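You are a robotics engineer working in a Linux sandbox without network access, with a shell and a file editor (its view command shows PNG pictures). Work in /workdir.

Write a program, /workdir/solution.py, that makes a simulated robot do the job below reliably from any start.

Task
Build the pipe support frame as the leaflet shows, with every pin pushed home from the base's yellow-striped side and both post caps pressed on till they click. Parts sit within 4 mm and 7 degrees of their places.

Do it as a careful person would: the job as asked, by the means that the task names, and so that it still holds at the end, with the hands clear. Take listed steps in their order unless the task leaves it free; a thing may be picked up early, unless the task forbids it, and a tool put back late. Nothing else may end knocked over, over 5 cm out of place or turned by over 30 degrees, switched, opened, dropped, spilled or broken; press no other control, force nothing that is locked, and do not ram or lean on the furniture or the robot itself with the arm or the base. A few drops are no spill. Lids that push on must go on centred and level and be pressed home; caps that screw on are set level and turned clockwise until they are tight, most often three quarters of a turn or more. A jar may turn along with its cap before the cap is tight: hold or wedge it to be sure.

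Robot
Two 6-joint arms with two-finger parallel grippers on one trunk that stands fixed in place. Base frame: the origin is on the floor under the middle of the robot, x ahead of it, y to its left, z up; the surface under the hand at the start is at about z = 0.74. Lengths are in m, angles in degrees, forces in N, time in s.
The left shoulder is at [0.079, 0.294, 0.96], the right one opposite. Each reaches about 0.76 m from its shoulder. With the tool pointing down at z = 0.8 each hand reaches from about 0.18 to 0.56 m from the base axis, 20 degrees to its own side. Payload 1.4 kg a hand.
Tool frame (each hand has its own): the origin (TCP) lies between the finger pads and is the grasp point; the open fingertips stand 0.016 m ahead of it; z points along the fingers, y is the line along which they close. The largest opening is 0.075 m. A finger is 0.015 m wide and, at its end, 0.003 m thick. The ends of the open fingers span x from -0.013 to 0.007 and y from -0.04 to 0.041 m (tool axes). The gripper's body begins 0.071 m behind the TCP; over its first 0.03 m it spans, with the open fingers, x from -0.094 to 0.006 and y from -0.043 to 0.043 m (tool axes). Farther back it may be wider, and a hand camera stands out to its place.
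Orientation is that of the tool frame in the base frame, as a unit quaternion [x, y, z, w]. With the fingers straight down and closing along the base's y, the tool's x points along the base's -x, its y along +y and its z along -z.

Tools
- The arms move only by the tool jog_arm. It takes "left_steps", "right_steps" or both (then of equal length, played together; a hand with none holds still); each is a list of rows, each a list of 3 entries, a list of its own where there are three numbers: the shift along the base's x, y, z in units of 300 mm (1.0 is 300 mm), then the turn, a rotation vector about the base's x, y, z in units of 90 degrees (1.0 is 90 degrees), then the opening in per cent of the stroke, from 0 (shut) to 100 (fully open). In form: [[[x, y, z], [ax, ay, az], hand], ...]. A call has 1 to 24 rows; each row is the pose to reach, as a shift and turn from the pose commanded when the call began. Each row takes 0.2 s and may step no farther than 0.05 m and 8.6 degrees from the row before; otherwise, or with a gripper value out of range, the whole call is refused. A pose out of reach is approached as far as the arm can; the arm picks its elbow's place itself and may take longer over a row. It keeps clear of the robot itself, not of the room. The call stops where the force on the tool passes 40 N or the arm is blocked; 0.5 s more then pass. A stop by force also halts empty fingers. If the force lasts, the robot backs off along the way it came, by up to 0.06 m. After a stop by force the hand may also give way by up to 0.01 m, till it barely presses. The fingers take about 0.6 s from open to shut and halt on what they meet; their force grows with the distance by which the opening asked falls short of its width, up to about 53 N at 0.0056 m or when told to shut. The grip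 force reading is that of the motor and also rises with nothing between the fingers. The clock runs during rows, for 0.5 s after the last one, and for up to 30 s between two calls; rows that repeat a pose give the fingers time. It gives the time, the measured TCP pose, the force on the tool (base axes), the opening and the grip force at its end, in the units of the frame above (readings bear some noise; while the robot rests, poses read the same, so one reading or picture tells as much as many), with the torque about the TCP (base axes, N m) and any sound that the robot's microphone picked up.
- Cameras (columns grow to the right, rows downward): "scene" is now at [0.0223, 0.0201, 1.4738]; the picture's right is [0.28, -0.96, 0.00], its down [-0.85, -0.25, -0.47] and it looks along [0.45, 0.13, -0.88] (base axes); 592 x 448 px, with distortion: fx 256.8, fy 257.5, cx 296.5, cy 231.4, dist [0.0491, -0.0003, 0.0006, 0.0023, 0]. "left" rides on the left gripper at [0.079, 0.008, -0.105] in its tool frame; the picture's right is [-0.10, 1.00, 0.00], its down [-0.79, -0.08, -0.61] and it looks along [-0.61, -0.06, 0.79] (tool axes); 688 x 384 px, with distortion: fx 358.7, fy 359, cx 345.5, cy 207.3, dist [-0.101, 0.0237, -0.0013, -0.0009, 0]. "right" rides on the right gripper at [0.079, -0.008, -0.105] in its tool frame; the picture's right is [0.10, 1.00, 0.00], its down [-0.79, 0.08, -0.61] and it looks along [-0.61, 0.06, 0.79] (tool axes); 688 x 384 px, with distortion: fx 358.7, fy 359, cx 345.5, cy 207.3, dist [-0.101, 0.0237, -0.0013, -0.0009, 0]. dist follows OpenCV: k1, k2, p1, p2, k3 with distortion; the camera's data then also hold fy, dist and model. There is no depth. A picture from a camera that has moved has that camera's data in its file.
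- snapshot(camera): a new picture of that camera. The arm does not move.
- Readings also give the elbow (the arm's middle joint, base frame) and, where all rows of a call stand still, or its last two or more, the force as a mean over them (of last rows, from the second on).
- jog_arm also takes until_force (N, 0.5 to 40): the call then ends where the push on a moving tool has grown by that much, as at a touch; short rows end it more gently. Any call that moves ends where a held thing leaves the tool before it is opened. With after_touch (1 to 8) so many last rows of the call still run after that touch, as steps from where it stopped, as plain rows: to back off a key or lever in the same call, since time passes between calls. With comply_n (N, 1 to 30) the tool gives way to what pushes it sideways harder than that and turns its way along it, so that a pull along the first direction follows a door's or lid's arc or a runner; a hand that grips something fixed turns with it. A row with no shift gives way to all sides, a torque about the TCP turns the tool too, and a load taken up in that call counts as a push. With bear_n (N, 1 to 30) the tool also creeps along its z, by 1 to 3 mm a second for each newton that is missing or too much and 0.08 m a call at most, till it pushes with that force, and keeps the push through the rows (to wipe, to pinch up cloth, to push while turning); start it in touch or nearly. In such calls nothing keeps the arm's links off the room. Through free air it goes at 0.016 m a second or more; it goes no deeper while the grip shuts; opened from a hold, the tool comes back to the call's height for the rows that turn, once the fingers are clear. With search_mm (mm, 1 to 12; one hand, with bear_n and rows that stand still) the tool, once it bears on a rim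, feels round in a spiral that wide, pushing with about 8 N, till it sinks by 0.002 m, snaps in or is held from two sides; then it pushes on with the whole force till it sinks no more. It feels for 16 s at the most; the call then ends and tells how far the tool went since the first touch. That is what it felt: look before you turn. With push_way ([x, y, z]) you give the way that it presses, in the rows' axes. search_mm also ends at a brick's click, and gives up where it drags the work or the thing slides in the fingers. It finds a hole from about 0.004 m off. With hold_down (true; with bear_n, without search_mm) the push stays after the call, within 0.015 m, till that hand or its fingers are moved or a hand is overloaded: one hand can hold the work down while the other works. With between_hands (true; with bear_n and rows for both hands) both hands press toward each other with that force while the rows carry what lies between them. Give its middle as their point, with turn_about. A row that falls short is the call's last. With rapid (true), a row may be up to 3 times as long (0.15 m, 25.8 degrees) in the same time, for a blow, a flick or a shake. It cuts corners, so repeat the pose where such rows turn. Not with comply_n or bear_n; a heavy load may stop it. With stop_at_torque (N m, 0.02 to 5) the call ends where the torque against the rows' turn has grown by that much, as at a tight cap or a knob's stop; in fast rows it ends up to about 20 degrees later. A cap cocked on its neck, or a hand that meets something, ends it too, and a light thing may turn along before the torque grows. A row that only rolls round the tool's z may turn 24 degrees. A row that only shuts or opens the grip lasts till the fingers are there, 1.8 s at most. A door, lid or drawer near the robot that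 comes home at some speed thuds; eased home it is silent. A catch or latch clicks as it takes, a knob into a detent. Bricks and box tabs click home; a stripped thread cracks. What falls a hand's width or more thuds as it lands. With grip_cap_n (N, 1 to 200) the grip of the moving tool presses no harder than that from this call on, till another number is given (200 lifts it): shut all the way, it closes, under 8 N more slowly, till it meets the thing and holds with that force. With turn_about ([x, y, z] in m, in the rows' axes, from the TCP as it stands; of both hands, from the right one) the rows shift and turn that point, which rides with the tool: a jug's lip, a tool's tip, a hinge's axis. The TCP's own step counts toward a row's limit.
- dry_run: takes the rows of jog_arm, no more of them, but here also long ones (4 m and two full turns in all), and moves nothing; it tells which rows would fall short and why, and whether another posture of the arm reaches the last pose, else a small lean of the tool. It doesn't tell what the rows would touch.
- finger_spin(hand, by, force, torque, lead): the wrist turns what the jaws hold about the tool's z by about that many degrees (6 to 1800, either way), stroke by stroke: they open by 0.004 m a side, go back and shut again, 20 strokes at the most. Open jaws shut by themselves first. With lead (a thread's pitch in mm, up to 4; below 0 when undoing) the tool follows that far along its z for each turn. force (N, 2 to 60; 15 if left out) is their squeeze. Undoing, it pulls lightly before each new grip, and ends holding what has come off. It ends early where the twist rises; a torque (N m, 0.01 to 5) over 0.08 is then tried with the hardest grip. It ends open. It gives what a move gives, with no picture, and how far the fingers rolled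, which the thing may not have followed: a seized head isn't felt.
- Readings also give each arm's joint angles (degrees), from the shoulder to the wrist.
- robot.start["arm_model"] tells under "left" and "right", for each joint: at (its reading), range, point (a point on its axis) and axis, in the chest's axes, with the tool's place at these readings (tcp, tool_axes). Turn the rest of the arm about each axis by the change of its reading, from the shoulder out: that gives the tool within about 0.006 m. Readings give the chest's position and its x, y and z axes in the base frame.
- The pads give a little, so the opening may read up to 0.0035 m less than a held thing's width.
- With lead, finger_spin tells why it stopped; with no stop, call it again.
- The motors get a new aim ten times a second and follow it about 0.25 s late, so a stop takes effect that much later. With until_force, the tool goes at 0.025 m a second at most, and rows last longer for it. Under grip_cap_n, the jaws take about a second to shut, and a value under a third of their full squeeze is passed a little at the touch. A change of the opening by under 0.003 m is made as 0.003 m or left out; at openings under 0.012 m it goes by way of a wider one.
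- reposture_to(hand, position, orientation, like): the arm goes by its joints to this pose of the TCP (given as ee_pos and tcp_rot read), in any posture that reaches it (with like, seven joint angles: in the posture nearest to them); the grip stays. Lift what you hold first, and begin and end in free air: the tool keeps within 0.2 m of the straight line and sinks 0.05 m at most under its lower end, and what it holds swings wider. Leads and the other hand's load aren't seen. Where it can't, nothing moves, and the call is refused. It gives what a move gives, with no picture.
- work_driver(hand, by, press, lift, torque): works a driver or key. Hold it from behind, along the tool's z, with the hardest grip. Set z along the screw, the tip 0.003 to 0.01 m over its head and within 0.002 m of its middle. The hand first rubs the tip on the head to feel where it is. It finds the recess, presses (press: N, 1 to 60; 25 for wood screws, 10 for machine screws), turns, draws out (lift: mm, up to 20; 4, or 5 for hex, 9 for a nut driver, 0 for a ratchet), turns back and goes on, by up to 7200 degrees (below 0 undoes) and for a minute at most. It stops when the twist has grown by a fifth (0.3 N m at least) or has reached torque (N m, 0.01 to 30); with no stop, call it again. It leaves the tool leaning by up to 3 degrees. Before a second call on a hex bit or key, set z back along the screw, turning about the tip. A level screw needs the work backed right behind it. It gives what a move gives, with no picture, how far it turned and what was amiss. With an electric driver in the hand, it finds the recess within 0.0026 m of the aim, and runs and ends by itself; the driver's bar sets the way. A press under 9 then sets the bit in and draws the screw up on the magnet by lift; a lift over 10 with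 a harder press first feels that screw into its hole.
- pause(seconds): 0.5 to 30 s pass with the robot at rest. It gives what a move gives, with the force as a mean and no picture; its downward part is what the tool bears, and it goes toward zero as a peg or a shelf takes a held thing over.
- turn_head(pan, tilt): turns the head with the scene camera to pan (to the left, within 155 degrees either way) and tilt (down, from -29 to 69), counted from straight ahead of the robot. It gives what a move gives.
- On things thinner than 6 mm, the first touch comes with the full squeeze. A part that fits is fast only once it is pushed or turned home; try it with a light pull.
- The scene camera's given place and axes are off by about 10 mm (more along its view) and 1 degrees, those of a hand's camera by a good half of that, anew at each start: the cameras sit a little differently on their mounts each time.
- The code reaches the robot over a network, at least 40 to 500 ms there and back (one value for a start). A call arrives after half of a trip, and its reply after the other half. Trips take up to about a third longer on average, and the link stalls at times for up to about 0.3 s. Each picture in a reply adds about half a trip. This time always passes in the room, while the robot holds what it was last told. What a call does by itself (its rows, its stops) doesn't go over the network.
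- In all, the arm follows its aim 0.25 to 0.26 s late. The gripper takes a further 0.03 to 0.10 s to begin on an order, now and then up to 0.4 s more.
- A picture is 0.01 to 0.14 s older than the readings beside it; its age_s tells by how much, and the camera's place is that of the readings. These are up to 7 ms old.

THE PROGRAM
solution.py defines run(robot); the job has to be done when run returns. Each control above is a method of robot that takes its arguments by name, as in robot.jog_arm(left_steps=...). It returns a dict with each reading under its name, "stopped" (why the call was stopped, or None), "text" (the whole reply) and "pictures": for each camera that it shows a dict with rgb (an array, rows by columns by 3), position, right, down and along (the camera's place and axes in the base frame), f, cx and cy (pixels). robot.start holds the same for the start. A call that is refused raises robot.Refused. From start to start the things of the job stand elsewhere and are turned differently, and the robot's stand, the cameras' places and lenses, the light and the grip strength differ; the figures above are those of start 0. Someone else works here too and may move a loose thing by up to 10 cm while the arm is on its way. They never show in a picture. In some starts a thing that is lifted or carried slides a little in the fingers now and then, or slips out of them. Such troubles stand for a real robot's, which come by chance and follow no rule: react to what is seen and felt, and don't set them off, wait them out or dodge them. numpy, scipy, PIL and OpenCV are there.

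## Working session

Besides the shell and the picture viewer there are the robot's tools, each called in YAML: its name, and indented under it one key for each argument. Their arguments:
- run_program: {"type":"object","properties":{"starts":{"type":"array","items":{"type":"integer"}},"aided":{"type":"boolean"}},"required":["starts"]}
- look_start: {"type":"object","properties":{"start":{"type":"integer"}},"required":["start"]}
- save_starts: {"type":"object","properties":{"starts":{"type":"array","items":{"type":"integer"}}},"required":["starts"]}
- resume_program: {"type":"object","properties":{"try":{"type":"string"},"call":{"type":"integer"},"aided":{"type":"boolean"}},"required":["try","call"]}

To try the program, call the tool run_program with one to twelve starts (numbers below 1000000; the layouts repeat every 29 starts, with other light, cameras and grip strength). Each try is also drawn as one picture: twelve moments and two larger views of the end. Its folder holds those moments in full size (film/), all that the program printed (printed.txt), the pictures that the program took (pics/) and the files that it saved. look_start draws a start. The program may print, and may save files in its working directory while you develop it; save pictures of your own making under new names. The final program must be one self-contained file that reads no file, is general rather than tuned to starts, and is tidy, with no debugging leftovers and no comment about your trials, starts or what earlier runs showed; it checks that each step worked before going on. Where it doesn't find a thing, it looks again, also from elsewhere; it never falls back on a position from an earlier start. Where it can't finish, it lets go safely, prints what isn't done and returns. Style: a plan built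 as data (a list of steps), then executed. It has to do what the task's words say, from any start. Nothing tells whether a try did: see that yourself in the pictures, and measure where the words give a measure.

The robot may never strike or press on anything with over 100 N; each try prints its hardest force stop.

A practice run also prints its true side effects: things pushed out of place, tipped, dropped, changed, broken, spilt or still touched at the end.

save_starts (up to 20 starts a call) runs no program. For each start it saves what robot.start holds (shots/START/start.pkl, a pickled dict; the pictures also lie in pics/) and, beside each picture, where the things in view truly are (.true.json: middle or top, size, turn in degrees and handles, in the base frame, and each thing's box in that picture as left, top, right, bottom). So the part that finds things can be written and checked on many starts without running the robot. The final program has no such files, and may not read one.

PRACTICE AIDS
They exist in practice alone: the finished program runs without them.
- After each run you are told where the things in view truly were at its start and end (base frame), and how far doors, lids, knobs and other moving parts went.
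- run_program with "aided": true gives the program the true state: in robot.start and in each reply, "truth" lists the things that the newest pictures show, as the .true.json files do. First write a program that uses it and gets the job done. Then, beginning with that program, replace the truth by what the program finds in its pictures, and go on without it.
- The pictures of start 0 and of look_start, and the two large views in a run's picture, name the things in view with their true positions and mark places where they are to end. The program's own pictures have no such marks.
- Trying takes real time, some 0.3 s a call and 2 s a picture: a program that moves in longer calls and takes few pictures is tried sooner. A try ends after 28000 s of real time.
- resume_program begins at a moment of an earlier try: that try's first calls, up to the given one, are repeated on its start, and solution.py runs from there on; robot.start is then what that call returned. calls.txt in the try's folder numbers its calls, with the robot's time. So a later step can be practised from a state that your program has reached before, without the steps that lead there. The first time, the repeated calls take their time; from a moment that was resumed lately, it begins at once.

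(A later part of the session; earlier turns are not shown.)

```bash
cd /workdir && sed -n 2081,2620p solution.py
```

```text
            if not arm.parked:
                arm.glide(shift(z=max(0, 0.99 - arm.tool[2, 3])) @ arm.tool)
                arm.swing(arm.solve(arm.parking))
        sighting = self.overview()
        self.map_table(sighting)
        self.scan(sighting, ["rack"])
        if self.bench.of_kind("rack"):
            self.fence_off()
        self.scan(sighting)
        for kind in ("rack", "base", "leaflet"):
            if len(self.bench.of_kind(kind)) < COUNTS[kind]:
                raise Setback(f"a {kind} isn't to be seen")

    def calibrate(self):
        """Lets each hand's camera look at the bench from unlike postures, which shows the flaws of its arm."""
        bench = self.bench
        base = bench.of_kind("base")[0]
        for arm in bench.arms:
            bench.other(arm).park()
            rack = max(bench.of_kind("rack"), key=lambda thing: arm.side * bench.place(thing)[1, 3])
            visited, pictures, seen = [], [], 0
            for target in (base, base, rack, base, rack, base):
                layer, distances = self.unknown()
                tools = bench.viewpoints(arm, bench.place(target)[:3, 3], distances + 0.04, layer)
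                joints = arm.solve(tools)
                if visited:
                    novelty = np.linalg.norm(joints[:, None] - visited, axis=2).min(axis=1)
                else:
                    novelty = -np.linalg.norm(joints - arm.joints, axis=1)
                if len(tools):
                    arm.travel(tools[novelty.argmax()], layer)
                visited.append(arm.joints)
                pictures.append(bench.snap(arm))
                if bench.measure(pictures[-1], target):
                    seen += 1
                    for thing in bench.things:
                        if thing is not target and thing.kind in LANDMARKS:
                            bench.measure(pictures[-1], thing)
            bench.measure_hand(arm, pictures)
            if seen < 3:
                raise Setback(f"the {arm.name} hand's camera doesn't find the base")
        bench.caution = 1

    def peer_at(self, shape, place):
        """Scans a hand's picture from where as much as can be of a shape at place would show."""
        bench, point = self.bench, apply(place, shape.skin.mean(axis=0))
        there = [thing for thing in bench.things if thing.shape is shape and gap(bench.place(thing), place)[0] < MM]
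        views, (layer, distances) = [], self.unknown()
        for arm in bench.arms:
            picture, screens = bench.lenses[arm.name], bench.screens(arm, there)
            tools = bench.viewpoints(arm, point, distances, layer) if arm.side * point[1] > -0.1 else []
            for tool in tools:
                camera = tool @ self.belief.means[arm, "camera"]
                bench.screen_off(picture, camera, screens, place, shape)
                share = Outline(picture, shape, inverse(camera) @ place).share
                views.append((share - 0.3 * gap(tool, arm.tool)[0] + 0.15 * bench.rng.random(), arm, tool))
        if views:
            _, arm, tool = max(views, key=lambda view: view[0])
            bench.other(arm).park()
            arm.reopen(STROKE)
            arm.travel(tool, layer)
            picture = bench.snap(arm)
            for thing in bench.things:
                if thing.credit > 0 and thing.kind != "leaflet":
                    if bench.measure(picture, thing) is False and thing.loose:
                        thing.distrust()
            self.scan(self.sight(picture), [kind for kind in ORDER if kind != "leaflet"])

    def look_closer(self):
        """Looks at each thing that isn't sure from close by, and then all over the table while a part is missing."""
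        bench = self.bench
        sweep = self.grid[33::45, ::55].reshape(-1, 3)
        sweep = sorted(sweep[bench.table_room(sweep) > -0.03], key=lambda point: point[1])
        tries = Counter()
        for _ in range(40):
            unsure = [thing for thing in bench.things if thing.credit < 1 and tries[thing] < 4]
            if unsure:
                hand = min(bench.arms, key=lambda arm: arm.parked).tool
                thing = min(unsure, key=lambda thing: gap(bench.place(thing), hand)[0])
                tries[thing] += 1
                self.peer_at(thing.shape, bench.place(thing))
            elif sweep and any(len(bench.of_kind(kind)) < COUNTS[kind] for kind in (*GRIPS, "holder")):
                self.peer_at(SHAPES["cap"], pose((self.vacated or sweep).pop()))
            else:
                break
        self.vacated = []

    def look_round(self):
        """Takes stock anew after a setback, in which a part may have fallen."""
        self.upset = True
        self.scan(self.overview())
        self.look_closer()


# ---------------------------------------------------------------- taking parts up and putting them down

ON_TABLE = spread((1, 1, 0.2), (0.05, 0.05, 1))
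GRIPPED = spread((1, 0.4, 1), (0.6, 1.2, 0.6))
CANTED = spread((2, 1, 2), (4, 2.4, 3))
SLID = spread((5, 0.5, 5), (1, 7, 1))
ROLLED = spread((4, 4, 2), (0.5, 0.5, 1))
LIFTS = np.array([shift(z=z) for z in (0.02, 0.012, 0.005)])
HANDY = 0.42
LAST_STRETCH = 8 * MM
JOLTS = np.array([pose(np.array((x, y, 0)) * MM, EZ * turn * DEG) for x, y, turn in
                  ((0, 0, 0), (6, 0, 3), (-6, 0, -3), (0, 6, -3), (0, -6, 3))])
SHOVE = 0.036
SHOVE_WAYS = np.array(turns_about(EZ, 16))[:, :3, 0]
SHOVE_GAPS = np.array([0, 4, 12, 18, 24, 30, 38]) * MM
SHOVE_TOOLS = np.array([tool_turn(yaw, lean) @ pose(-FINGERTIP)
                        for yaw in range(-150, 181, 30) for lean in (-24, -12, 0, 25, 50)])


@dataclass
class Grasp:
    """A way to take a part: the indices are those of pick_costs."""
    cost: float
    arm: Arm
    part: Thing
    cants: np.ndarray
    hold: int
    twin: int
    cant: int
    way: int


def carrying_cants(part):
    return LEVEL if part.kind == "pin" else CANTS


def drags(place):
    """Short shifts that bring a part nearer to where the hands work best, the most telling first."""
    way = np.sign(HANDY - place[0, 3])
    return np.array([shift(way * length * np.cos(turn * DEG), length * np.sin(turn * DEG))
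                     for length in (0.036, 0.026, 0.016) for turn in (0, -40, 40)])


def handles(part, place):
    """The points at which a part is best shoved, by a fingertip behind them or hooked in."""
    for limits in part.shape.bulk:
        middle = apply(place, limits.mean(axis=1))
        for height in (-2 * MM, np.diff(limits).min() / 2 - 7 * MM):
            yield np.r_[middle[:2], np.clip(middle[2] + height, TABLE + 3 * MM, TABLE + 0.035)]


class Handler:
    """Handles loose parts. While it is `tight` it makes do with less leeway round the hands."""

    def __init__(self, bench):
        self.bench, self.belief = bench, bench.belief
        self.work_area, self.tight = [], False

    def picks(self, arm, part, place, chosen, cants, but=()):
        """pick_costs for a part, were it at place and some things not there. Holds that have failed cost more."""
        obstacles = self.bench.obstacles(arm, [part, *but], [(place, part.shape.bulk)], arms=False)
        grips = GRIPS[part.kind]
        costs = pick_costs(arm, grips, place, obstacles, chosen, cants, MM if self.tight else LEEWAY)
        tools = grips.twins @ grips.holds[:, None]
        for tool in (tool for hand, tool in part.tried if hand is arm):
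            costs += 2 * np.exp(-(((tools - tool) * [2, 2, 2, 40]) ** 2).sum(axis=(2, 3)))[..., None, None]
        return costs

    def choose(self, part, later=None, place=None, but=(), cants=LEVEL):
        """The cheapest grasp of a part, given what each arm's holds cost later on, or None."""
        grasps, own = [], GRIPS[part.kind].costs
        place = self.bench.place(part) if place is None else place
        for arm, costs in (later or dict.fromkeys(self.bench.arms, 0 * own)).items():
            if np.isfinite(costs).any():
                total = self.picks(arm, part, place, np.isfinite(costs), cants, but)
                total += (costs + own)[:, None, None, None]
                grasps.append(Grasp(total.min(), arm, part, cants, *np.unravel_index(total.argmin(), total.shape)))
        return min((grasp for grasp in grasps if np.isfinite(grasp.cost)), key=lambda grasp: grasp.cost, default=None)

    def approach(self, grasp):
        """The tool's poses from the grasp outwards."""
        grips = GRIPS[grasp.part.kind]
        sweeps = pick_sweeps(self.bench.place(grasp.part), grips.holds[[grasp.hold]], grips.twins, grasp.cants)
        return sweeps[0, grasp.twin, grasp.cant, grasp.way]

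    def is_upright_cap(self, part):
        return part.kind == "cap" and self.bench.place(part)[2, 2] > 0.9

    def suppose_upturned(self, cap):
        place = self.bench.place(cap) @ RESTS["cap"][1]
        self.bench.put(cap, None, place, in_axes(place, 9 * ON_TABLE))

    def feel_top(self, grasp):
        """Pinches the top of a cap, which looks much the same either way up, to make sure that it is the wide head."""
        arm, tool, opening = grasp.arm, self.approach(grasp)[0], grasp.arm.opening
        top = apply(self.bench.place(grasp.part), CAP_HEIGHT * MM * EZ)
        arm.settle(shift(z=top[2] - 5 * MM - apply(tool, FINGER_END)[:, 2].min()) @ tool, 0.8)
        arm.set_grip(0, touching=True)
        width = arm.width
        arm.set_grip(opening, touching=True)
        if abs(width - PLUG_WIDTH) < 7.5:
            self.suppose_upturned(grasp.part)
            raise Setback("a cap stands on its head")

    def check_side(self, arm, bar):
        """Makes sure that a bar lies on its side as believed, since an upright one looks much the same."""
        picture, place = self.bench.lenses[arm.name], self.bench.place(bar)
        upright = flat_pose(*apply(place, BAR_HEIGHT / 2 * MM * EZ)[:2], heading(place))
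        back = inverse(self.bench.eye(picture).mean)
        fits = (fit(picture, bar.shape, back @ rest, in_axes(rest, ROLLED)) for rest in (place, upright))
        for_side, for_upright = ((found.worth - SUPPORT["bar"]) * found.points for found in fits)
        if for_upright > for_side + 9:
            self.bench.put(bar, None, upright, in_axes(upright, 9 * ON_TABLE))
            bar.lie, bar.tried = LIES["bar"][0], []
            raise Setback("a bar stands upright after all")

    def confirm(self, arm, part):
        """Measures a part that is about to be taken, and makes sure that it still lies as the grasp was planned."""
        before = self.bench.place(part)
        self.belief.loosen(part, in_axes(before, ON_TABLE))
        if not self.bench.look(arm, part, in_axes(before, NUDGED / (16 if part.kind == "pin" else 1))):
            if self.is_upright_cap(part):
                self.suppose_upturned(part)
                if self.bench.look(arm, part, in_axes(before, NUDGED / 9)):
                    raise Setback("a cap stands on its head")
            part.credit = -1
            raise Setback(f"a {part.kind} isn't where it was")
        distance, angle = gap(before, self.bench.place(part))
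        if distance > 0.01 or angle > 8:
            part.tried = []
            raise Setback(f"a {part.kind} has moved")
        if part.kind == "bar" and abs(before[2, 2]) < 0.7:
            self.check_side(arm, part)

    def close_on(self, grasp):
        """Shuts the fingers on a part; gives by what step the pads are off their aim."""
        arm, part, grips = grasp.arm, grasp.part, GRIPS[grasp.part.kind]
        self.bench.other(arm).park()
        part.tried.append((arm, grips.twins[grasp.twin] @ grips.holds[grasp.hold]))
        roomy = arm.room(self.bench.obstacles(arm), arm.solve(self.approach(grasp)[3:]), STROKE)[0] > 8 * MM
        arm.reopen(STROKE if roomy else grips.widths[grasp.hold] + PLAY)
        arm.travel(self.approach(grasp)[3])
        self.confirm(arm, part)
        arm.opening = grips.widths[grasp.hold] + PLAY
        arm.glide(self.approach(grasp)[3])
        arm.glide(self.approach(grasp)[2])
        if self.bench.measure(self.bench.snap(arm), part) is False:
            self.confirm(arm, part)
        arm.glide(self.approach(grasp)[1], 4)
        if self.is_upright_cap(part):
            self.feel_top(grasp)
        arm.settle(self.approach(grasp)[0], 0.8)
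        off = step_between(self.approach(grasp)[0] @ pose(PAD), arm.tool @ pose(PAD))
        if np.linalg.norm(off[:3]) > 4 * MM:
            self.bench.bumped([arm])
            raise Setback(f"something keeps the fingers off a {part.kind}")
        arm.set_grip(0, touching=True)
        return off

    def take(self, grasp):
        """Grips a part and lifts it."""
        arm, part, grips = grasp.arm, grasp.part, GRIPS[grasp.part.kind]
        off = self.close_on(grasp)
        if abs(arm.width - grips.widths[grasp.hold]) > 5:
            raise Setback(f"the {part.kind} isn't between the fingers")
        hold = nudge(grips.holds[grasp.hold] @ pose(PAD), off * [1, 0, 1, 0, 1, 0]) @ pose(-PAD)
        self.lift(arm, part, hold, CANTED if grasp.cant else GRIPPED)
        part.tried.pop()

    def pluck(self, grasp):
        """Takes up a part by feel alone, with the fingers wide open."""
        arm = grasp.arm
        self.bench.other(arm).park()
        arm.reopen(STROKE)
        arm.travel(self.approach(grasp)[3])
        arm.glide(self.approach(grasp)[0], 4)
        arm.set_grip(0, touching=True)
        self.lift(arm, grasp.part, GRIPS[grasp.part.kind].holds[grasp.hold], SLID)

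    def lift(self, arm, part, hold, doubt):
        self.bench.put(part, arm, inverse(hold), spread(0, 0))
        self.loosen_load(arm, doubt)
        for lifted in LIFTS @ arm.tool:
            if joint_slack(arm.solve(lifted)) > 1:
                arm.glide(lifted, 5)
                break
        arm.withdraw()
        self.check_load(arm, [self.bench.snap(arm)])

    def about_pads(self, arm, cov):
        """A covariance of the load's pose in the fingers, given in tool axes about the pads, in the load's axes."""
        to_load = adjoint(inverse(self.belief.means[arm.load]) @ pose(PAD))
        return to_load @ cov @ to_load.T

    def loosen_load(self, arm, cov):
        self.belief.loosen(arm.load, self.about_pads(arm, cov))

    def check_load(self, arm, pictures):
        """Measures how the load sits in the fingers, where it may have slid; gives whether it sits as it did."""
        if arm.width < 8:
            raise Setback(f"the {arm.load.kind} has slipped out")
        self.loosen_load(arm, SLID / 400)
        slid = self.bench.follow(pictures, arm.load, self.about_pads(arm, SLID))
        return any([self.bench.measure(picture, arm.load) for picture in pictures]) and not slid

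    def elbow_room(self, part, places, avoid=()):
        """How far a part at some places would be from other things and boxes, the stand and the table's edges."""
        others = self.bench.bodies(thing for thing in self.bench.things if thing is not part)
        obstacles = Obstacles([(shift(0.03, 0, -0.05), ROOM[:1]), *self.bench.keep_out, *others, *avoid])
        corners = np.vstack([list(itertools.product(*limits)) for limits in part.shape.bulk])
        flat = places.reshape(-1, 4, 4)
        room = self.bench.table_room(apply(flat, corners)).min(axis=1) + 0.01
        room[room > 0] = np.minimum(room[room > 0], obstacles.room([(flat[room > 0], part.shape.skin, 0)]))
        return room.reshape(places.shape[:-2])

    def spots(self, part, rest, avoid):
        """Free places for a part to rest in, by spot and turn; the spots nearest to it come first."""
        here = self.bench.place(part)[:3, 3]
        grid = np.array([(x, y, TABLE) for x in np.arange(0.21, 0.64, 0.02) for y in np.arange(-0.6, 0.6, 0.02)])
        grid = grid[np.argsort(np.linalg.norm(grid - here, axis=1))]
        places = shifts(grid)[:, None] @ np.array(turns_about(EZ, 8)) @ rest
        found, free = [], self.elbow_room(part, places, avoid) > 0.022
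        for i in np.flatnonzero(free.any(axis=1)):
            if all(np.linalg.norm(grid[i] - grid[j]) > 0.055 or (free[i] & ~free[j]).any() for j in found):
                found.append(i)
        return [places[i][free[i]] for i in found]

    def set_down(self, arm, place):
        """Puts the load down on the table."""
        part = arm.load
        arm.travel(shift(z=HOVER + LAST_STRETCH) @ place @ inverse(self.belief.means[part]))
        self.check_load(arm, [self.bench.snap(arm)])
        goal = place @ inverse(self.belief.means[part])
        arm.glide(shift(z=LAST_STRETCH) @ goal)
        arm.probe(goal, -EZ, np.arange(4, -16, -2.5) * MM, [PAD])
        arm.set_grip(arm.width + 12)
        self.bench.put(part, None, place, in_axes(place, 4 * ON_TABLE))
        arm.withdraw()
        arm.reopen(STROKE)
        self.bench.look(arm, part, in_axes(place, NUDGED / 9))

    def move(self, part, rests, suits=None, avoid=()):
        """Moves a part to the nearest free place that suits(place); gives whether there is one that a hand can do."""
        grips, here, cants = GRIPS[part.kind], self.bench.place(part), carrying_cants(part)
        picks = {arm: self.picks(arm, part, here, grips.every, cants).min(axis=(1, 2, 3)) + grips.costs
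                 for arm in self.bench.arms}
        arms = sorted((arm for arm in picks if np.isfinite(picks[arm].min())), key=lambda arm: picks[arm].min())
        for rest, more, arm in itertools.product(rests, (self.work_area, []), arms):
            obstacles = self.bench.obstacles(arm, [part], arms=False)
            for places in self.spots(part, rest, [*avoid, *more])[:40]:
                later = put_costs(arm, grips, places, -EZ, LAST_STRETCH, obstacles, picks[arm] < picks[arm].min() + 5)
                totals = (later + picks[arm][:, None]).min(axis=0)
                for i in np.argsort(totals):
                    if np.isfinite(totals[i]) and (suits is None or suits(places[i])):
                        self.take(self.choose(part, {arm: later[:, i]}, cants=cants))
                        self.set_down(arm, places[i])
                        return True
        return False

    def drag_out(self, part):
        """Drags a part out of a spot where the jaws can't close squarely on it; gives whether a hand can."""
        grasp = self.choose(part, cants=AWKWARD)
        if not grasp:
            return False
        arm, tools, opening = grasp.arm, self.approach(grasp), GRIPS[part.kind].widths[grasp.hold] + PLAY
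        pads, steps = pose(apply(tools[0], PAD)), drags(self.bench.place(part))
        moves = steps @ pads @ spin(EZ, AWKWARD[grasp.cant, 1]) @ inverse(pads)
        obstacles = self.bench.obstacles(arm, [part], arms=False)
        free = obstacles.room([(shift(z=0.008) @ moves @ self.bench.place(part), part.shape.skin, 0)]) > 0.007
        free &= np.isfinite(arm.rate(steps[:, None] @ tools, obstacles, opening))
        if free.any():
            self.close_on(grasp)
            arm.glide(steps[free][0] @ arm.tool, 4, touching=True)
            arm.set_grip(opening)
            place = moves[free][0] @ self.bench.place(part)
            self.bench.put(part, None, place, in_axes(place, 9 * ON_TABLE))
            arm.withdraw()
            self.bench.look(arm, part, in_axes(place, NUDGED / 9))
        return free.any()

    def free(self, part):
        """Makes a part that no hand can take free to be taken; gives whether there was anything to do."""
        others = [other for other in self.bench.things if other.loose and other is not part]
        place = self.bench.place(part)
        if self.choose(part, cants=carrying_cants(part)):
            return False
        grasp, room = self.choose(part, but=others, cants=carrying_cants(part)), []
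        if not grasp:
            if self.drag_out(part):
                return True
            grasp, room = self.choose(part, but=others, cants=AWKWARD), [(drags(place)[0] @ place, part.shape.bulk)]
        room = room + grasp.arm.swept(self.approach(grasp)) if grasp else []
        in_the_way = [other for other in self.bench.loose_in(room) if other is not part]
        in_the_way.sort(key=lambda other: gap(self.bench.place(other), place)[0])
        return any(self.move(other, RESTS[other.kind][:2], avoid=room) for other in in_the_way)

    def shoves(self, part):
        """The ways to shove a part towards more room: each one's cost, its arm, and its poses from the end back."""
        place = self.bench.place(part)
        ahead = shifts(SHOVE * SHOVE_WAYS[:, None] * np.array([0, 0.5, 1, 2])[:, None]) @ place
        rooms = self.elbow_room(part, ahead)
        merits = (rooms - 0.3 * np.abs(ahead[..., 0, 3] - HANDY)) @ [-3, 1, 1, 1]
        good = (merits > 5 * MM) & (rooms[:, 1:3].min(axis=1) > min(rooms[0, 0], 0) - 2 * MM)
        walls = np.array([np.sort(solid.corners, axis=0)[[0, -1]].T for solid in part.shape.solids])
        for (way, merit), arm in itertools.product(zip(SHOVE_WAYS[good], merits[good]), self.bench.arms):
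            others, with_part = (self.bench.obstacles(arm, [part], more, arms=False) for more in ([], [(place, walls)]))
            for point, behind in itertools.product(handles(part, place), SHOVE_GAPS):
                tools = pose(point - behind * way) @ SHOVE_TOOLS
                runs = ways_out(tools, 0.04)[:, 2]
                strokes = shifts(way * np.linspace(max(behind, 0.022) + SHOVE / 2, 0.01, 3)[:, None]) @ tools[:, None]
                costs = arm.rate(runs, with_part, 0, MM)
                if np.isfinite(costs.min()):
                    costs += arm.rate(strokes, others, 0, MM) + 50 * (behind + point[2] - merit)
                    best = costs.argmin()
                    if np.isfinite(costs[best]):
                        yield costs[best], arm, strokes[best, 0], *runs[best, ::3]

    def shove_out(self, parts):
        """Shoves one of some parts out of a spot where no hand can take it. They all need another look then."""
        for part in parts:
            part.distrust()
        for part in parts:
            shoves = [] if self.choose(part) else self.shoves(part)
            if best := min(shoves, key=lambda shove: shove[0], default=None):
                _, arm, end, start, hover = best
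                self.bench.other(arm).park()
                arm.reopen(0)
                arm.travel(hover)
                arm.retreat = hover
                arm.glide(start, 4)
                arm.glide(end, 4, touching=True)
                self.bench.put(part, None, pose(SHOVE * unit((end - start)[:3, 3])) @ self.bench.place(part), NUDGED)
                arm.retreat = end @ inverse(start) @ hover
                return

    def clear(self, bodies, but=()):
        """Moves the loose parts, but for some, out of some boxes."""
        for _ in range(12):
            in_the_way = [part for part in self.bench.loose_in(bodies) if part not in but]
            if not in_the_way:
                return
            in_the_way.sort(key=lambda part: -np.ptp(part.shape.skin, axis=0).max())
            if not any(self.move(part, RESTS[part.kind][:2], avoid=bodies) for part in in_the_way):
                if not any(self.free(part) for part in in_the_way):
                    break
        self.shove_out(in_the_way)
        raise Setback(f"a {in_the_way[0].kind} can't be moved out of the way")

    def suits(self, part, later, place):
        """Whether a part that is put down at about place can be taken with a hold that will do later on."""
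        middle = pose(place[:3, 3])
        return all(self.choose(part, later, jolted) for jolted in middle @ JOLTS @ inverse(middle) @ place)

    def righter_rests(self, part):
        """The ways to rest that are more upright than the way a part lies."""
        return [rest for rest in RESTS[part.kind] if rest[2, 2] > self.bench.place(part)[2, 2] + 0.5]

    def ready_to_right(self, part):
        """Moves a part to where a hand can take it so as to lay it more upright; gives whether it has."""
        grips = GRIPS[part.kind]
        places = [place for rest in self.righter_rests(part) for turned in self.spots(part, rest, [])[:40:6]
                  for place in turned]
        if not places:
            return False
        later = {arm: put_costs(arm, grips, np.array(places), -EZ, LAST_STRETCH,
                                self.bench.obstacles(arm, [part], arms=False), grips.every).min(axis=1)
                 for arm in self.bench.arms}
        return self.move(part, RESTS[part.kind], partial(self.suits, part, later))

    def lay_anew(self, parts, later):
        """Makes a step to lay one of some parts so that a hold suits both there and later on; gives whether it has."""
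        if not any(np.isfinite(costs).any() for costs in later.values()):
            return False
        remedies = (lambda part: self.move(part, RESTS[part.kind], partial(self.suits, part, later)),
                    lambda part: self.move(part, self.righter_rests(part)), self.ready_to_right, self.free)
        return any(remedy(part) for remedy in remedies for part in parts)

    def unload(self, arm):
        """Puts down what the hand holds, in any way that it can rest, or else tilted as it is."""
        part, hold = arm.load, inverse(self.belief.means[arm.load])
        obstacles, tilted = self.bench.obstacles(arm), pose(turn=self.bench.place(part)[:3, :3])
        rests = [*RESTS[part.kind], shift(z=-apply(tilted, part.shape.skin)[:, 2].min()) @ tilted]
        for rest, avoid, least in itertools.product(rests, (self.work_area, []), (LEEWAY, 0)):
            for places in self.spots(part, rest, avoid):
                places = (places[:, None] @ GRIPS[part.kind].twins).reshape(-1, 4, 4)
                costs = arm.rate(put_sweeps(places, -EZ, LAST_STRETCH, hold[None])[0], obstacles, arm.width + 10, least)
                if np.isfinite(costs.min()):
                    return self.set_down(arm, places[costs.argmin()])
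        raise Setback(f"no place to put the {part.kind} down")


# ---------------------------------------------------------------- sliding the base into a good place

SOCKET_HOLDS = [(side, shift(side * POST_X * MM, 0, 0.046) @ tool_turn(turn, lean) @ pose(-PAD),
                 ((lean - 10) / 40) ** 2)
                for side in (-1, 1) for turn in (0, 90, 180, 270) for lean in (-10, 10, 30, 45)]
SOCKET_OPENING = 2 * SOCKET_HALF + 20
FOOTPRINT = np.array([((-140, 140), (-55, 55), (0, 200))]) * MM
WORK_AREA = np.array([((-170, 170), (-120, 100), (0, 200))]) * MM


def flat_pose(x, y, yaw):
    return shift(x, y, TABLE) @ spin(EZ, yaw)


def flat_line(*corners):
    """Poses on the table through some corners (x, y, yaw), close together."""
    legs = [np.linspace(a, b, 2 + int(np.linalg.norm((b - a) / [0.012, 0.012, 6])))[1:]
            for a, b in zip(np.array(corners), np.array(corners[1:]))]
    return np.array([flat_pose(*point) for point in np.vstack([corners[:1], *legs])])


def beads_of(arm, joints):
    """Balls that cover an arm and its hand at each posture: their middles and their radii."""
    frames = arm.frames(joints)
    hand = [(6, np.array(lattice((-70, -15), (-22, 22), [-65]) + [(-15, 0, -15)]) * MM, 0.036)]
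    parts = [(joint, points[::2], radius) for joint, points, radius in arm.limbs] + hand
    middles = [apply(frames[:, joint], points) for joint, points, _ in parts]
    return np.hstack(middles), np.hstack([[radius] * len(points) for _, points, radius in parts])


@dataclass
class Haul:
    """A stretch of the base's way, with each arm's hold in the base's axes."""
    path: np.ndarray
    holds: dict


class Mover:
    """Slides the heavy base over the table, one hand on each socket."""

    def __init__(self, bench, base):
        self.bench, self.base = bench, base

    def stands_at(self, site):
        distance, angle = gap(self.bench.place(self.base), flat_pose(*site))
        return distance < 0.012 and angle < 4

    def hauls(self, path):
        """Splits a way into the fewest stretches that the hands can do without a new grip, or gives None."""
        obstacles = self.bench.obstacles(but=[self.base, *(thing for thing in self.bench.things if thing.loose)])
        tools = path @ np.array([hold for _, hold, _ in SOCKET_HOLDS])[:, None]
        sweeps = np.stack([tools, shift(z=0.035) @ tools], axis=2).reshape(-1, 2, 4, 4)
        left, right = self.bench.arms
        costs = [arm.rate(sweeps, obstacles, SOCKET_OPENING, 0.012, 0.03).reshape(tools.shape[:2])
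                 for arm in (left, right)]
```

```bash
cd /workdir && sed -n 2621,2920p solution.py
```

```text
        balls = [[beads_of(arm, arm.solve(run)) if np.isfinite(cost).any() else None for run, cost in zip(tools, rated)]
                 for arm, rated in zip((left, right), costs)]
        pairs = {}
        for (i, a), (j, b) in itertools.product(enumerate(SOCKET_HOLDS), repeat=2):
            cost = costs[0][i] + costs[1][j] + a[2] + b[2]
            live = np.isfinite(cost)
            if a[0] != b[0] and live.any():
                (here, near), (there, far) = balls[0][i], balls[1][j]
                distances = np.linalg.norm(here[live, :, None] - there[live, None], axis=3)
                apart = (distances - near[:, None] - far).min(axis=(1, 2))
                cost[live] += np.where(apart > 0.025, np.clip(2 - apart / 0.03, 0, None), np.inf)
                pairs[i, j] = cost
        best = {0: (0, [])}
        for start in range(len(path) - 1):
            for (i, j), cost in pairs.items() if start in best else ():
                worst = np.maximum.accumulate(cost[start:])
                for end in start + 1 + np.flatnonzero(np.isfinite(worst[1:])):
                    total = best[start][0] + 5 + worst[end - start]
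                    if total < best.get(end, (np.inf,))[0]:
                        haul = Haul(path[start:end + 1], {left: SOCKET_HOLDS[i][1], right: SOCKET_HOLDS[j][1]})
                        best[end] = total, best[start][1] + [haul]
        return best.get(len(path) - 1, (np.inf, None))

    def plan(self, goal):
        """The hauls that bring the base to goal (x, y, yaw), turning it on a free patch where need be."""
        place = self.bench.place(self.base)
        start = np.array([*place[:2, 3], heading(place)])
        least = min(0.012, self.bench.gap_to_fixtures(self.base, place) - 2 * MM)
        turn, ways = wrap(goal[2] - start[2]), []
        for yaw in start[2] + np.array([turn, turn - 360 * np.sign(turn)][:1 + (abs(turn) > 120)]):
            end = (*goal[:2], yaw)
            ways.append(flat_line(start, end))
            for x, y in itertools.product((0.34, 0.37, 0.4, 0.43), goal[1] + np.array([-0.06, -0.03, 0, 0.03, 0.06])):
                ways.append(flat_line(start, (x, y, start[2]), (x, y, yaw), end))
        ways = [(len(path) / 8 + 2 * len(self.bench.loose_in([(step, FOOTPRINT) for step in path])), path)
                for path in ways if self.bench.gap_to_fixtures(self.base, path) > least]
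        plans = []
        for cost, path in sorted(ways, key=lambda way: way[0]):
            more, hauls = self.hauls(path)
            if hauls:
                plans.append((cost + more, hauls))
            if len(plans) == 3:
                break
        if not plans:
            raise Setback("the hands can't bring the base into place")
        return min(plans, key=lambda plan: plan[0])[1]

    def swept(self, hauls):
        """The boxes that the base and the hands pass through."""
        bodies = [(step, FOOTPRINT) for haul in hauls for step in haul.path]
        for haul in hauls:
            for arm, hold in haul.holds.items():
                bodies += arm.swept(haul.path[::2] @ hold)
        return bodies

    def felt(self, haul):
        """The base's pose on the table, (x, y, yaw), as the hands that hold it tell."""
        own = np.array([apply(hold, PAD) for hold in haul.holds.values()])
        pads = np.array([apply(arm.tool, PAD) for arm in haul.holds])
        yaw = (np.arctan2(*(pads[1] - pads[0])[1::-1]) - np.arctan2(*(own[1] - own[0])[1::-1])) / DEG
        return np.array([*pads.mean(axis=0)[:2], yaw])

    def lead(self, haul, path):
        """Leads both hands along the base's path. One that comes to bear down on it, and so brakes it, is raised."""
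        reply = self.bench.jog({arm: arm.solve(path @ hold) for arm, hold in haul.holds.items()}, touching=True)
        for arm, hold in haul.holds.items():
            haul.holds[arm] = shift(z=0.5 * MM * max(arm.push(reply, -EZ), 0)) @ hold

    def haul(self, haul):
        """Grips both sockets, slides the base along a stretch, and lets go."""
        bench, base = self.bench, self.base
        for arm in bench.arms:
            arm.park()
        for arm, hold in haul.holds.items():
            arm.reopen(STROKE)
            arm.travel(shift(z=0.035) @ bench.place(base) @ hold)
            self.find_again(arm)
        for arm, hold in haul.holds.items():
            arm.opening = SOCKET_OPENING
            arm.retreat = shift(z=0.035) @ bench.place(base) @ hold
            arm.glide(arm.retreat)
            arm.settle(bench.place(base) @ hold, 1.5)
        for arm in haul.holds:
            arm.set_grip(0, touching=True)
            if abs(arm.width - 2 * SOCKET_HALF) > 5:
                raise Setback("the fingers miss the base's socket")
        path = haul.path.copy()
        fade = np.linspace(1, 0, len(path))[:, None] * step_between(path[0], bench.place(base))
        path = np.array([nudge(step, off) for step, off in zip(path, fade)])
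        try:
            self.lead(haul, np.array([step for a, b in zip(path, path[1:]) for step in line_between(a, b, 5, 2.1)]))
            aim = path[-1]
            for _ in range(4):
                miss = step_between(flat_pose(*self.felt(haul)), path[-1]) * [1, 1, 0, 0, 0, 1]
                if np.linalg.norm(miss[:3]) < 3 * MM and abs(miss[5]) < 1.5 * DEG:
                    break
                aim, before = nudge(aim, 0.8 * miss), aim
                self.lead(haul, line_between(before, aim, 4, 2))
        finally:
            bench.put(base, None, flat_pose(*self.felt(haul)), spread((4, 4, 0.2), (0.05, 0.05, 2)))
            for arm in haul.holds:
                arm.retreat = shift(z=0.035) @ arm.tool
                arm.swing(arm.joints, touching=True, rows=3)
        for arm in haul.holds:
            arm.set_grip(SOCKET_OPENING)
            arm.back_out()
        for arm in haul.holds:
            arm.set_grip(STROKE)
            bench.look(arm, base, NUDGED / 9)

    def find_again(self, arm):
        before = self.bench.place(self.base)
        if not self.bench.look(arm, self.base, NUDGED / 4) or gap(before, self.bench.place(self.base))[0] > 0.02:
            self.base.credit = 0
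            raise Setback("the base isn't where it was")


# ---------------------------------------------------------------- building the frame

@dataclass
class Fitting:
    """How a kind of part goes into its place. Lengths are in mm."""
    noses: list         # the points that go in first
    sure: float         # the doubt about them that will do for a try
    pitch: float        # between the spots that are tried when they miss
    enough: float       # how far short of home the part may be let go
    home: float         # how far short of home it may seem to be
    seated: np.ndarray  # how it may lie in its place
    forces: tuple       # the presses (N) that are tried in turn to bring it home


FITTINGS = {
    "post": Fitting([(0, 0, 0)], 1.3, 4, 20, 2.5, spread((0.7, 0.7, 2), (0.8, 0.8, 1.5)), (4, 8)),
    "pin": Fitting([(PIN_TIP, 0, 0)], 0.8, 3, 12, 1.5, spread((3, 0.7, 0.7), (0.1, 1.5, 1.5)), (4, 8, 12)),
    "bar": Fitting([(-POST_X, 0, 0), (POST_X, 0, 0)], 0.5, 1.5, 14, 2, spread((1, 1, 2), (2, 0.7, 0.5)), (4, 8)),
    "cradle": Fitting([(0, 0, 0)], 0.8, 3, 6, 2, spread((1.5, 1, 2), (2, 1, 2)), (4, 8)),
    "cap": Fitting([(0, 0, 0)], 0.6, 1.8, 5.5, 3, spread((1, 1, 2), (2, 2, 2)), (30, 34, 36)),
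}
PERCHED = "cradle", "cap"
ASKEW = 7, 2.8, 6
SHOVED = spread((1.5, 1.5, 0.01), (0.01, 0.01, 0.7))
ROCKED = spread((0.2, 0.2, 0.01), (0.3, 0.3, 0.3))
SITES = [(x, y, skew) for x in (0.445, 0.46, 0.43)
         for y, skew in ((0.03, 8), (0, 8), (0.045, 0), (-0.03, 8), (0.02, 18))]
EASY = 20
AROUND = [radius * np.array([np.cos(a * DEG), np.sin(a * DEG)])
          for radius, first in ((1, 0), (1.75, 30)) for a in first + np.array([0, 180, 60, 240, 120, 300])]


class Builder(Handler):
    def __init__(self, bench, slots):
        super().__init__(bench)
        self.slots = slots

    @property
    def base(self):
        return self.bench.of_kind("base")[0]

    def goal(self, slot):
        """Where the slot truly is, going by the parts that lead to it."""
        place = slot.place
        leaders = [self.belief.means[leader.part] for leader in slot.led_by]
        if len(leaders) == 1:
            place = leaders[0] @ inverse(slot.led_by[0].place) @ place
        elif leaders:
            left, right = (apply(leader, POST_LENGTH * MM * EZ) for leader in leaders)
            turn = np.arctan2(*(right - left)[1::-1])
            place = pose((*(left + right)[:2] / 2, place[2, 3]), EZ * turn)
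        return self.bench.place(self.base) @ place

    def way(self, slot):
        return self.bench.place(self.base)[:3, :3] @ slot.way

    def leaders(self, slot):
        return [leader.part for leader in slot.led_by] or [self.base]

    def around(self, slot):
        return [self.base, *(leader.part for leader in slot.led_by)]

    # ------------------------------------------------------------ getting ready

    def ease(self, place):
        """What the hardest places would cost the hands with the base standing at place; inf if one is out of reach."""
        loose = [thing for thing in self.bench.things if thing.loose]
        arms, standing, total = self.bench.arms, [(place, self.base.shape.bulk)], 0
        if self.bench.gap_to_fixtures(self.base, place) < 0.01:
            return np.inf
        for slot in self.slots:
            goal, way, grips = place @ slot.place, place[:3, :3] @ slot.way, GRIPS[slot.kind]
            if slot.kind != "cap" and np.isfinite(total):
                obstacles = self.bench.obstacles(but=[self.base, *loose], more=standing)
                total += min((put_costs(arm, grips, goal @ grips.twins, way, slot.travel, obstacles, grips.costs < 1.8)
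                              + grips.costs[:, None]).min() for arm in arms)
            if slot.kind == "pin" and np.isfinite(total):
                pushes = PUSHES["pin"]
                goals = goal @ pushes.twins
                costs = (put_costs(arm, pushes, goals, way, 0.02, obstacles, pushes.every) for arm in arms)
                total += 0 if any(np.isfinite(cost).any() for cost in costs) else np.inf
            standing.append((goal, SHAPES[slot.kind].bulk))
        return total

    def choose_site(self):
        """The pose (x, y, yaw) in which the frame is best built: the base's own, if that will do."""
        place = self.bench.place(self.base)
        here = np.array([*place[:2, 3], heading(place)])
        if abs(wrap(here[2] + 90)) < 30 and self.ease(place) < EASY:
            return here
        middle = np.mean([self.bench.place(rack)[1, 3] for rack in self.bench.of_kind("rack")])
        side, rated = np.sign(middle), []
        for x, y, skew in SITES:
            site = np.array([x, middle + side * y, -90 - side * skew])
            rated.append((self.ease(flat_pose(*site)), site))
            if rated[-1][0] < EASY:
                break
        cost, site = min(rated, key=lambda pair: pair[0])
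        if np.isinf(cost):
            raise Setback("there is no room to build")
        return site

    def set_up_base(self):
        """Brings the base's striped side round to the robot, with free room about it."""
        if any(slot.part for slot in self.slots):
            return
        site = self.choose_site()
        mover, self.work_area = Mover(self.bench, self.base), [(flat_pose(*site), WORK_AREA)]
        if not mover.stands_at(site):
            hauls = mover.plan(site)
            self.clear(mover.swept(hauls))
            for haul in hauls:
                mover.haul(haul)
        if not mover.stands_at(site):
            raise Setback("the base hasn't reached its place")

    # ------------------------------------------------------------ bringing a part

    def costs_at(self, slot, but):
        """What each arm's holds cost at the slot, by hold and twin. An arm that has failed there costs more."""
        grips, least = GRIPS[slot.kind], 0 if self.tight else LEEWAY
        return {arm: put_costs(arm, grips, self.goal(slot) @ grips.twins, self.way(slot), slot.travel,
                               self.bench.obstacles(arm, but, arms=False), grips.every, least) + 2 * slot.tried_by[arm]
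                for arm in self.bench.arms}

    def best_grasp(self, slot, parts, costs, but=()):
        later = {arm: cost.min(axis=1) for arm, cost in costs.items()}
        grasps = filter(None, (self.choose(part, later, but=but) for part in parts))
        return min(grasps, key=lambda g: g.cost + 3 * gap(self.bench.place(g.part), self.goal(slot))[0], default=None)

    def room_for(self, slot, arm, hold, costs):
        """The boxes that the hand and its load pass through at the slot."""
        grips = GRIPS[slot.kind]
        goal = self.goal(slot) @ grips.twins[costs[arm][hold].argmin()]
        tools = put_sweeps(goal[None], self.way(slot), slot.travel, grips.holds[[hold]])[0, 0]
        return arm.swept(tools) + [(tool @ inverse(grips.holds[hold]), SHAPES[slot.kind].bulk) for tool in tools]

    def fetch(self, slot):
        """Takes up a part for the slot, making room or laying it anew if need be; gives the arm that holds it."""
        self.tight = False
        for _ in range(6):
            parts = [part for part in self.bench.of_kind(slot.kind) if part.loose]
            if not parts:
                raise Setback(f"no {slot.kind} is to be seen")
            costs = self.costs_at(slot, parts)
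            if grasp := self.best_grasp(slot, parts, costs):
                self.take(grasp)
                return grasp.arm
            others = [part for part in self.bench.things if part.loose and part.kind != slot.kind]
            ideal = self.costs_at(slot, parts + others)
            if grasp := self.best_grasp(slot, parts, ideal, others):
                room = self.room_for(slot, grasp.arm, grasp.hold, ideal) + grasp.arm.swept(self.approach(grasp))
                self.clear(room, parts)
            elif not self.lay_anew(parts, {arm: cost.min(axis=1) for arm, cost in ideal.items()}):
                if self.tight:
                    self.shove_out(parts)
                    break
                self.tight = True
        raise Setback(f"no {slot.kind} can be taken")

    def tool_for(self, arm, slot, twin, short):
        """The tool's pose with its load short of home by so many m."""
        return pose(-self.way(slot) * short) @ self.goal(slot) @ twin @ inverse(self.belief.means[arm.load])

    def best_twin(self, arm, slot):
        twins, hold = GRIPS[slot.kind].twins, inverse(self.belief.means[arm.load])
        sweeps = put_sweeps(self.goal(slot) @ twins, self.way(slot), slot.travel, hold[None])[0]
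        cost = arm.rate(sweeps, self.bench.obstacles(arm, arms=False), arm.width + 8, least=0)
        if np.isinf(cost.min()):
            raise Setback(f"the {slot.kind} sits badly in the fingers")
        return twins[(cost + 0.3 * np.abs(sweeps[:, 0, 2, 1])).argmin()]

    # ------------------------------------------------------------ putting it in

    def misfits(self, arm, slot):
        """For each nose of the load, the guess of how it stands to the nearest part that it is to meet."""
        found = []
        for nose in FITTINGS[slot.kind].noses:
            here = self.bench.guess(arm.load) @ pose(np.array(nose) * MM)
            leader = min(self.leaders(slot), key=lambda part: gap(self.bench.place(part), here.mean)[0])
            there = self.bench.guess(leader)
            found.append((there @ (inverse(there.mean) @ here.mean)).inverse() @ here)
        return found
```

```bash
cd /workdir && sed -n 2921,3190p solution.py
```

```text
    def doubts_at_mouth(self, arm, slot):
        across = np.eye(6)
        along = self.bench.place(arm.load)[:3, :3].T @ self.way(slot)
        across[:3, :3] -= 0.7 * np.outer(along, along)
        return [size_of(across @ self.belief.doubt(guess) @ across.T) for guess in self.misfits(arm, slot)]

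    def watch(self, eyes, arm, slot):
        """Looks at the load and the frame; gives whether the load sits as it did, and what was seen of the frame."""
        pictures = [self.bench.snap(eye) for eye in eyes]
        for _ in range(2):
            seen = {self.bench.measure(picture, thing) for picture in pictures for thing in self.around(slot)}
            if False not in seen:
                break
            self.belief.loosen(self.base, 4 * SHOVED)
        return self.check_load(arm, pictures), seen

    def line_up(self, arm, slot, twin, wary):
        """Holds the load just before the slot's mouth, with the other hand's camera helping where need be.

        After a miss, that camera has the last word if it alone shows both the load and the frame.
        """
        helper, fitting = self.bench.other(arm), FITTINGS[slot.kind]
        steady_before, seen_before = self.watch([arm], arm, slot)
        arm.settle(self.tool_for(arm, slot, twin, slot.travel + 9 * MM), 1.5)
        steady, seen = self.watch([arm], arm, slot)
        steady, seen, eyes = steady and steady_before and not wary, seen | seen_before, [helper, arm]
        if wary and True not in seen:
            self.loosen_load(arm, GRIPPED)
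            eyes = [helper]
        for _ in range(2):
            doubts = self.doubts_at_mouth(arm, slot)
            if max(doubts) < fitting.sure * MM and steady and True in seen:
                break
            point = apply(self.bench.place(arm.load), np.array(fitting.noses[np.argmax(doubts)]) * MM)
            later = arm.bodies(arm.solve(self.tool_for(arm, slot, twin, 0)))
            view = self.bench.best_view(helper, point, [arm.load, *self.leaders(slot)], self.misfits(arm, slot), later)
            if view is None:
                break
            helper.reopen(STROKE)
            helper.travel(view)
            steady, more = self.watch(eyes, arm, slot)
            seen |= more
        if False in seen and True not in seen:
            self.base.credit = 0
            raise Setback("the frame isn't where it was")

    def feed(self, arm, slot):
        """Slides the load in, and tries a little aside or aslant where it is held up; gives how far short it stays.

        A load that has jammed and doesn't come back out is left where it is, to be pressed home.
        """
        fitting, way = FITTINGS[slot.kind], self.way(slot)
        twin = self.best_twin(arm, slot)
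        arm.travel(self.tool_for(arm, slot, twin, slot.travel + HOVER))
        across = np.linalg.svd(way[None])[2][1:]
        mouth = slot.travel - np.arange(-0.5, 10, 2.5) * MM
        marks = np.r_[mouth[mouth > 0], beads(max(mouth[-1], 0), 0, 0.007)[1:], -np.arange(2, 8, 2) * MM]
        asides, slants, aside, slant = itertools.cycle(AROUND), itertools.cycle(AROUND), np.zeros(2), np.zeros(2)
        for attempt in range(len(AROUND) + 2):
            self.line_up(arm, slot, twin, attempt > 0)
            noses = apply(self.belief.means[arm.load], np.array(fitting.noses) * MM)
            pivot = pose(apply(self.tool_for(arm, slot, twin, slot.travel), noses.mean(axis=0)))
            change = pivot @ pose(aside @ across * fitting.pitch * MM, slant @ across * 2.5 * DEG) @ inverse(pivot)
            goal, along = change @ self.tool_for(arm, slot, twin, 0), change[:3, :3] @ way
            arm.run_up(goal, along, slot.travel + 2.5 * MM)
            arm.retreat = pose(-along * (slot.travel + HOVER)) @ goal
            short = arm.probe(goal, along, marks, noses)
            if short < fitting.enough * MM:
                return short
            at_mouth = short > slot.travel - 0.014
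            try:
                arm.back_out()
            except Setback:
                if at_mouth:
                    raise
                return arm.short_of(goal, along, noses)
            self.loosen_load(arm, GRIPPED)
            for leader in slot.led_by:
                self.belief.loosen(leader.part, ROCKED)
            if attempt and at_mouth:
                aside = next(asides)
            elif attempt:
                slant = next(slants)
        raise Setback(f"the {slot.kind} doesn't go in")

    def seat(self, slot, short):
        """Takes the slot's part to sit so far short of home, unless it has sunk, and the base to have been jarred."""
        place, short = inverse(self.bench.place(self.base)) @ self.goal(slot), max(short, 0)
        sunk = -slot.way[2] * short / 2
        doubt = FITTINGS[slot.kind].seated + spread((0, 0, sunk / MM), 0)
        self.bench.put(slot.part, self.base, pose(slot.way * (sunk - short)) @ place, doubt)
        self.belief.loosen(self.base, SHOVED)

    def mount(self, slot):
        """Fills a slot and makes sure that the part is home."""
        if not slot.part:
            arm = self.fetch(slot)
            slot.tried_by[arm] += 1
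            self.bench.clicked = False
            short = self.feed(arm, slot)
            self.bench.other(arm).park()
            arm.set_grip(arm.width + 9)
            slot.part, arm.retreat = arm.load, None
            self.seat(slot, short)
            arm.withdraw()
        self.secure(slot)

    # ------------------------------------------------------------ making sure

    def inspect(self, slot, views):
        """Gives how far the part in a slot is short of home, aside (both in mm) and turned (degrees); None if unseen.

        It is looked at from elsewhere than some views, to which the new ones are added.
        """
        part, around = slot.part, self.around(slot)
        point = self.bench.place(part)[:3, 3] + (0.12 * EZ if slot.kind == "post" else 0)
        near, far = sorted(self.bench.arms, key=lambda arm: np.linalg.norm(arm.tool[:3, 3] - point))
        for arm in (near, near, far):
            self.bench.other(arm).park()
            view = self.bench.best_view(arm, point, [part, *around], [self.belief[part]], unlike=views)
            if view is not None:
                views.append(view)
                arm.reopen(STROKE)
                arm.travel(view)
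                if self.bench.look(arm, part, 6 * FITTINGS[slot.kind].seated, around):
                    off = step_between(self.goal(slot), self.bench.place(part))
                    way = slot.place[:3, :3].T @ slot.way
                    aside = np.linalg.norm(np.cross(off[:3], way))
                    return -off[:3] @ way / MM, aside / MM, np.linalg.norm(off[3:]) / DEG
        return None

    def examine(self, slot):
        """Inspects a part; gives how far it is short of home and turned. Two bad findings out of three give it up."""
        views, good, bad, expected = [], [], 0, self.belief.means[slot.part]
        doubt = np.maximum(FITTINGS[slot.kind].seated, np.diag(np.diag(self.belief.doubt(self.belief[slot.part]))))
        while bad < 2:
            found = self.inspect(slot, views) or ((0, 0, 0) if self.clicked(slot) else None)
            if found and (slot.kind not in PERCHED or self.clicked(slot) or all(np.less(found, ASKEW))):
                good.append(found)
                if len(good) > bad:
                    return np.mean(good, axis=0)[::2]
            else:
                bad += 1
            self.bench.put(slot.part, self.base, expected, doubt)
        self.vacate(slot)
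        raise Setback(f"the {slot.name} doesn't sit in its place")

    def clicked(self, slot):
        return slot.kind == "cap" and self.bench.clicked

    def press(self, slot, force):
        """Pushes a part towards home with the fingertips, no harder than force."""
        part, pushes, way = slot.part, PUSHES[slot.kind], self.way(slot)
        place = self.bench.place(part)
        short = max((self.goal(slot) - place)[:3, 3] @ way, 0)
        homes = pose(way * short) @ place @ pushes.twins
        options = []
        for arm in self.bench.arms:
            obstacles = self.bench.obstacles(arm, [part], arms=False)
            costs = put_costs(arm, pushes, homes, way, short + 5 * MM, obstacles, pushes.every)
            costs += pushes.costs[:, None] + np.linalg.norm(arm.tool[:3, 3] - place[:3, 3])
            options.append((costs.min(), arm, *np.unravel_index(costs.argmin(), costs.shape)))
        cost, arm, hold, twin = min(options, key=lambda option: option[0])
        if np.isinf(cost):
            raise Setback(f"no finger reaches the {slot.name}")
        goal = homes[twin] @ pushes.holds[hold]
        self.bench.other(arm).park()
        arm.reopen(pushes.widths[hold])
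        arm.travel(pose(-way * (short + 5 * MM + HOVER)) @ goal)
        arm.retreat = arm.tool
        arm.run_up(goal, way, short + 5 * MM)
        short = arm.probe(goal, way, np.arange(short + 2 * MM, -0.012, -2.5 * MM), [FINGERTIP])
        touch = pose(-way * short) @ goal
        for push in np.arange(4, 1.8 * force, 4):
            felt = arm.push(arm.lean(touch, apply(touch, FINGERTIP), push * way), way)
            if self.bench.clicked or min(push, felt) >= force or gap(arm.tool, touch)[0] > (4 + 0.35 * push) * MM:
                break
        arm.swing(arm.solve(touch), touching=True, rows=3)
        arm.back_out()
        self.seat(slot, short)

    def vacate(self, slot):
        """Gives up the part in a slot. One that may still be perched there is felt for and taken off."""
        part, slot.part = slot.part, None
        self.bench.put(part, None, shift(z=5 * MM) @ self.goal(slot), spread(0, 0))
        grasp = slot.kind in PERCHED and self.choose(part)
        if grasp:
            self.pluck(grasp)
        else:
            self.bench.lose(part)

    def secure(self, slot):
        """Inspects a part and presses it till it is home."""
        fitting = FITTINGS[slot.kind]
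        for force in (*fitting.forces, None):
            short, turned = self.examine(slot)
            if short < (fitting.home if force else 3) and turned < 6 and (self.clicked(slot) or slot.kind != "cap"):
                return
            if force:
                self.press(slot, force)
        raise Setback(f"the {slot.name} isn't home")

    def let_go(self):
        """Frees both hands, puts down what they hold, and parks them."""
        for arm in self.bench.arms:
            if arm.load and arm.width < 8:
                self.bench.lose(arm.load)
            if not arm.load and arm.opening < arm.width:
                arm.set_grip(arm.width + 12)
            if arm.retreat is not None:
                arm.back_out()
        for arm in sorted(self.bench.arms, key=lambda arm: bool(arm.load)):
            if arm.load:
                arm.load.distrust()
                self.unload(arm)
            if not arm.parked and arm.room(self.bench.obstacles(arm), arm.joints)[0] < 0.025:
                arm.withdraw()
            arm.park()


# ---------------------------------------------------------------- the plan

@dataclass
class Step:
    name: str
    action: object
    recovery: tuple     # what is done before each new try
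    tries: int = 8


def make_plan(builder, surveyor):
    afresh = builder.let_go, surveyor.look_round
    return [Step("find the parts", surveyor.first_look, ()),
            Step("calibrate the arms", surveyor.calibrate, (builder.let_go, surveyor.first_look)),
            Step("look at each part from close by", surveyor.look_closer, afresh),
            Step("set the base up with its striped side to the robot", builder.set_up_base, afresh),
            *(Step(f"fit the {slot.name}", partial(builder.mount, slot), (*afresh, builder.set_up_base))
              for slot in builder.slots),
            *(Step(f"check the {slot.name}", partial(builder.mount, slot), afresh)
              for kind in ("pin", "cradle") for slot in builder.slots if slot.kind == kind),
            Step("clear the hands", builder.let_go, ())]


def attempt(step, setbacks):
    """Carries a step out, starting afresh after each setback; gives whether it is done."""
    for count in range(step.tries):
        try:
            for action in (*(step.recovery if count else ()), step.action):
                action()
            return True
        except setbacks as why:
            print(f"{step.name}: {why}")
    return False


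def run(robot):
    bench = Bench(robot)
    plan = make_plan(Builder(bench, leaflet_slots()), Surveyor(bench))
    setbacks = Setback, robot.Refused, np.linalg.LinAlgError
    for index, step in enumerate(plan):
        if not attempt(step, setbacks):
            attempt(plan[-1], setbacks)
            print("Not done: " + "; ".join(step.name for step in plan[index:]))
            return
    print("The frame is built.")
```

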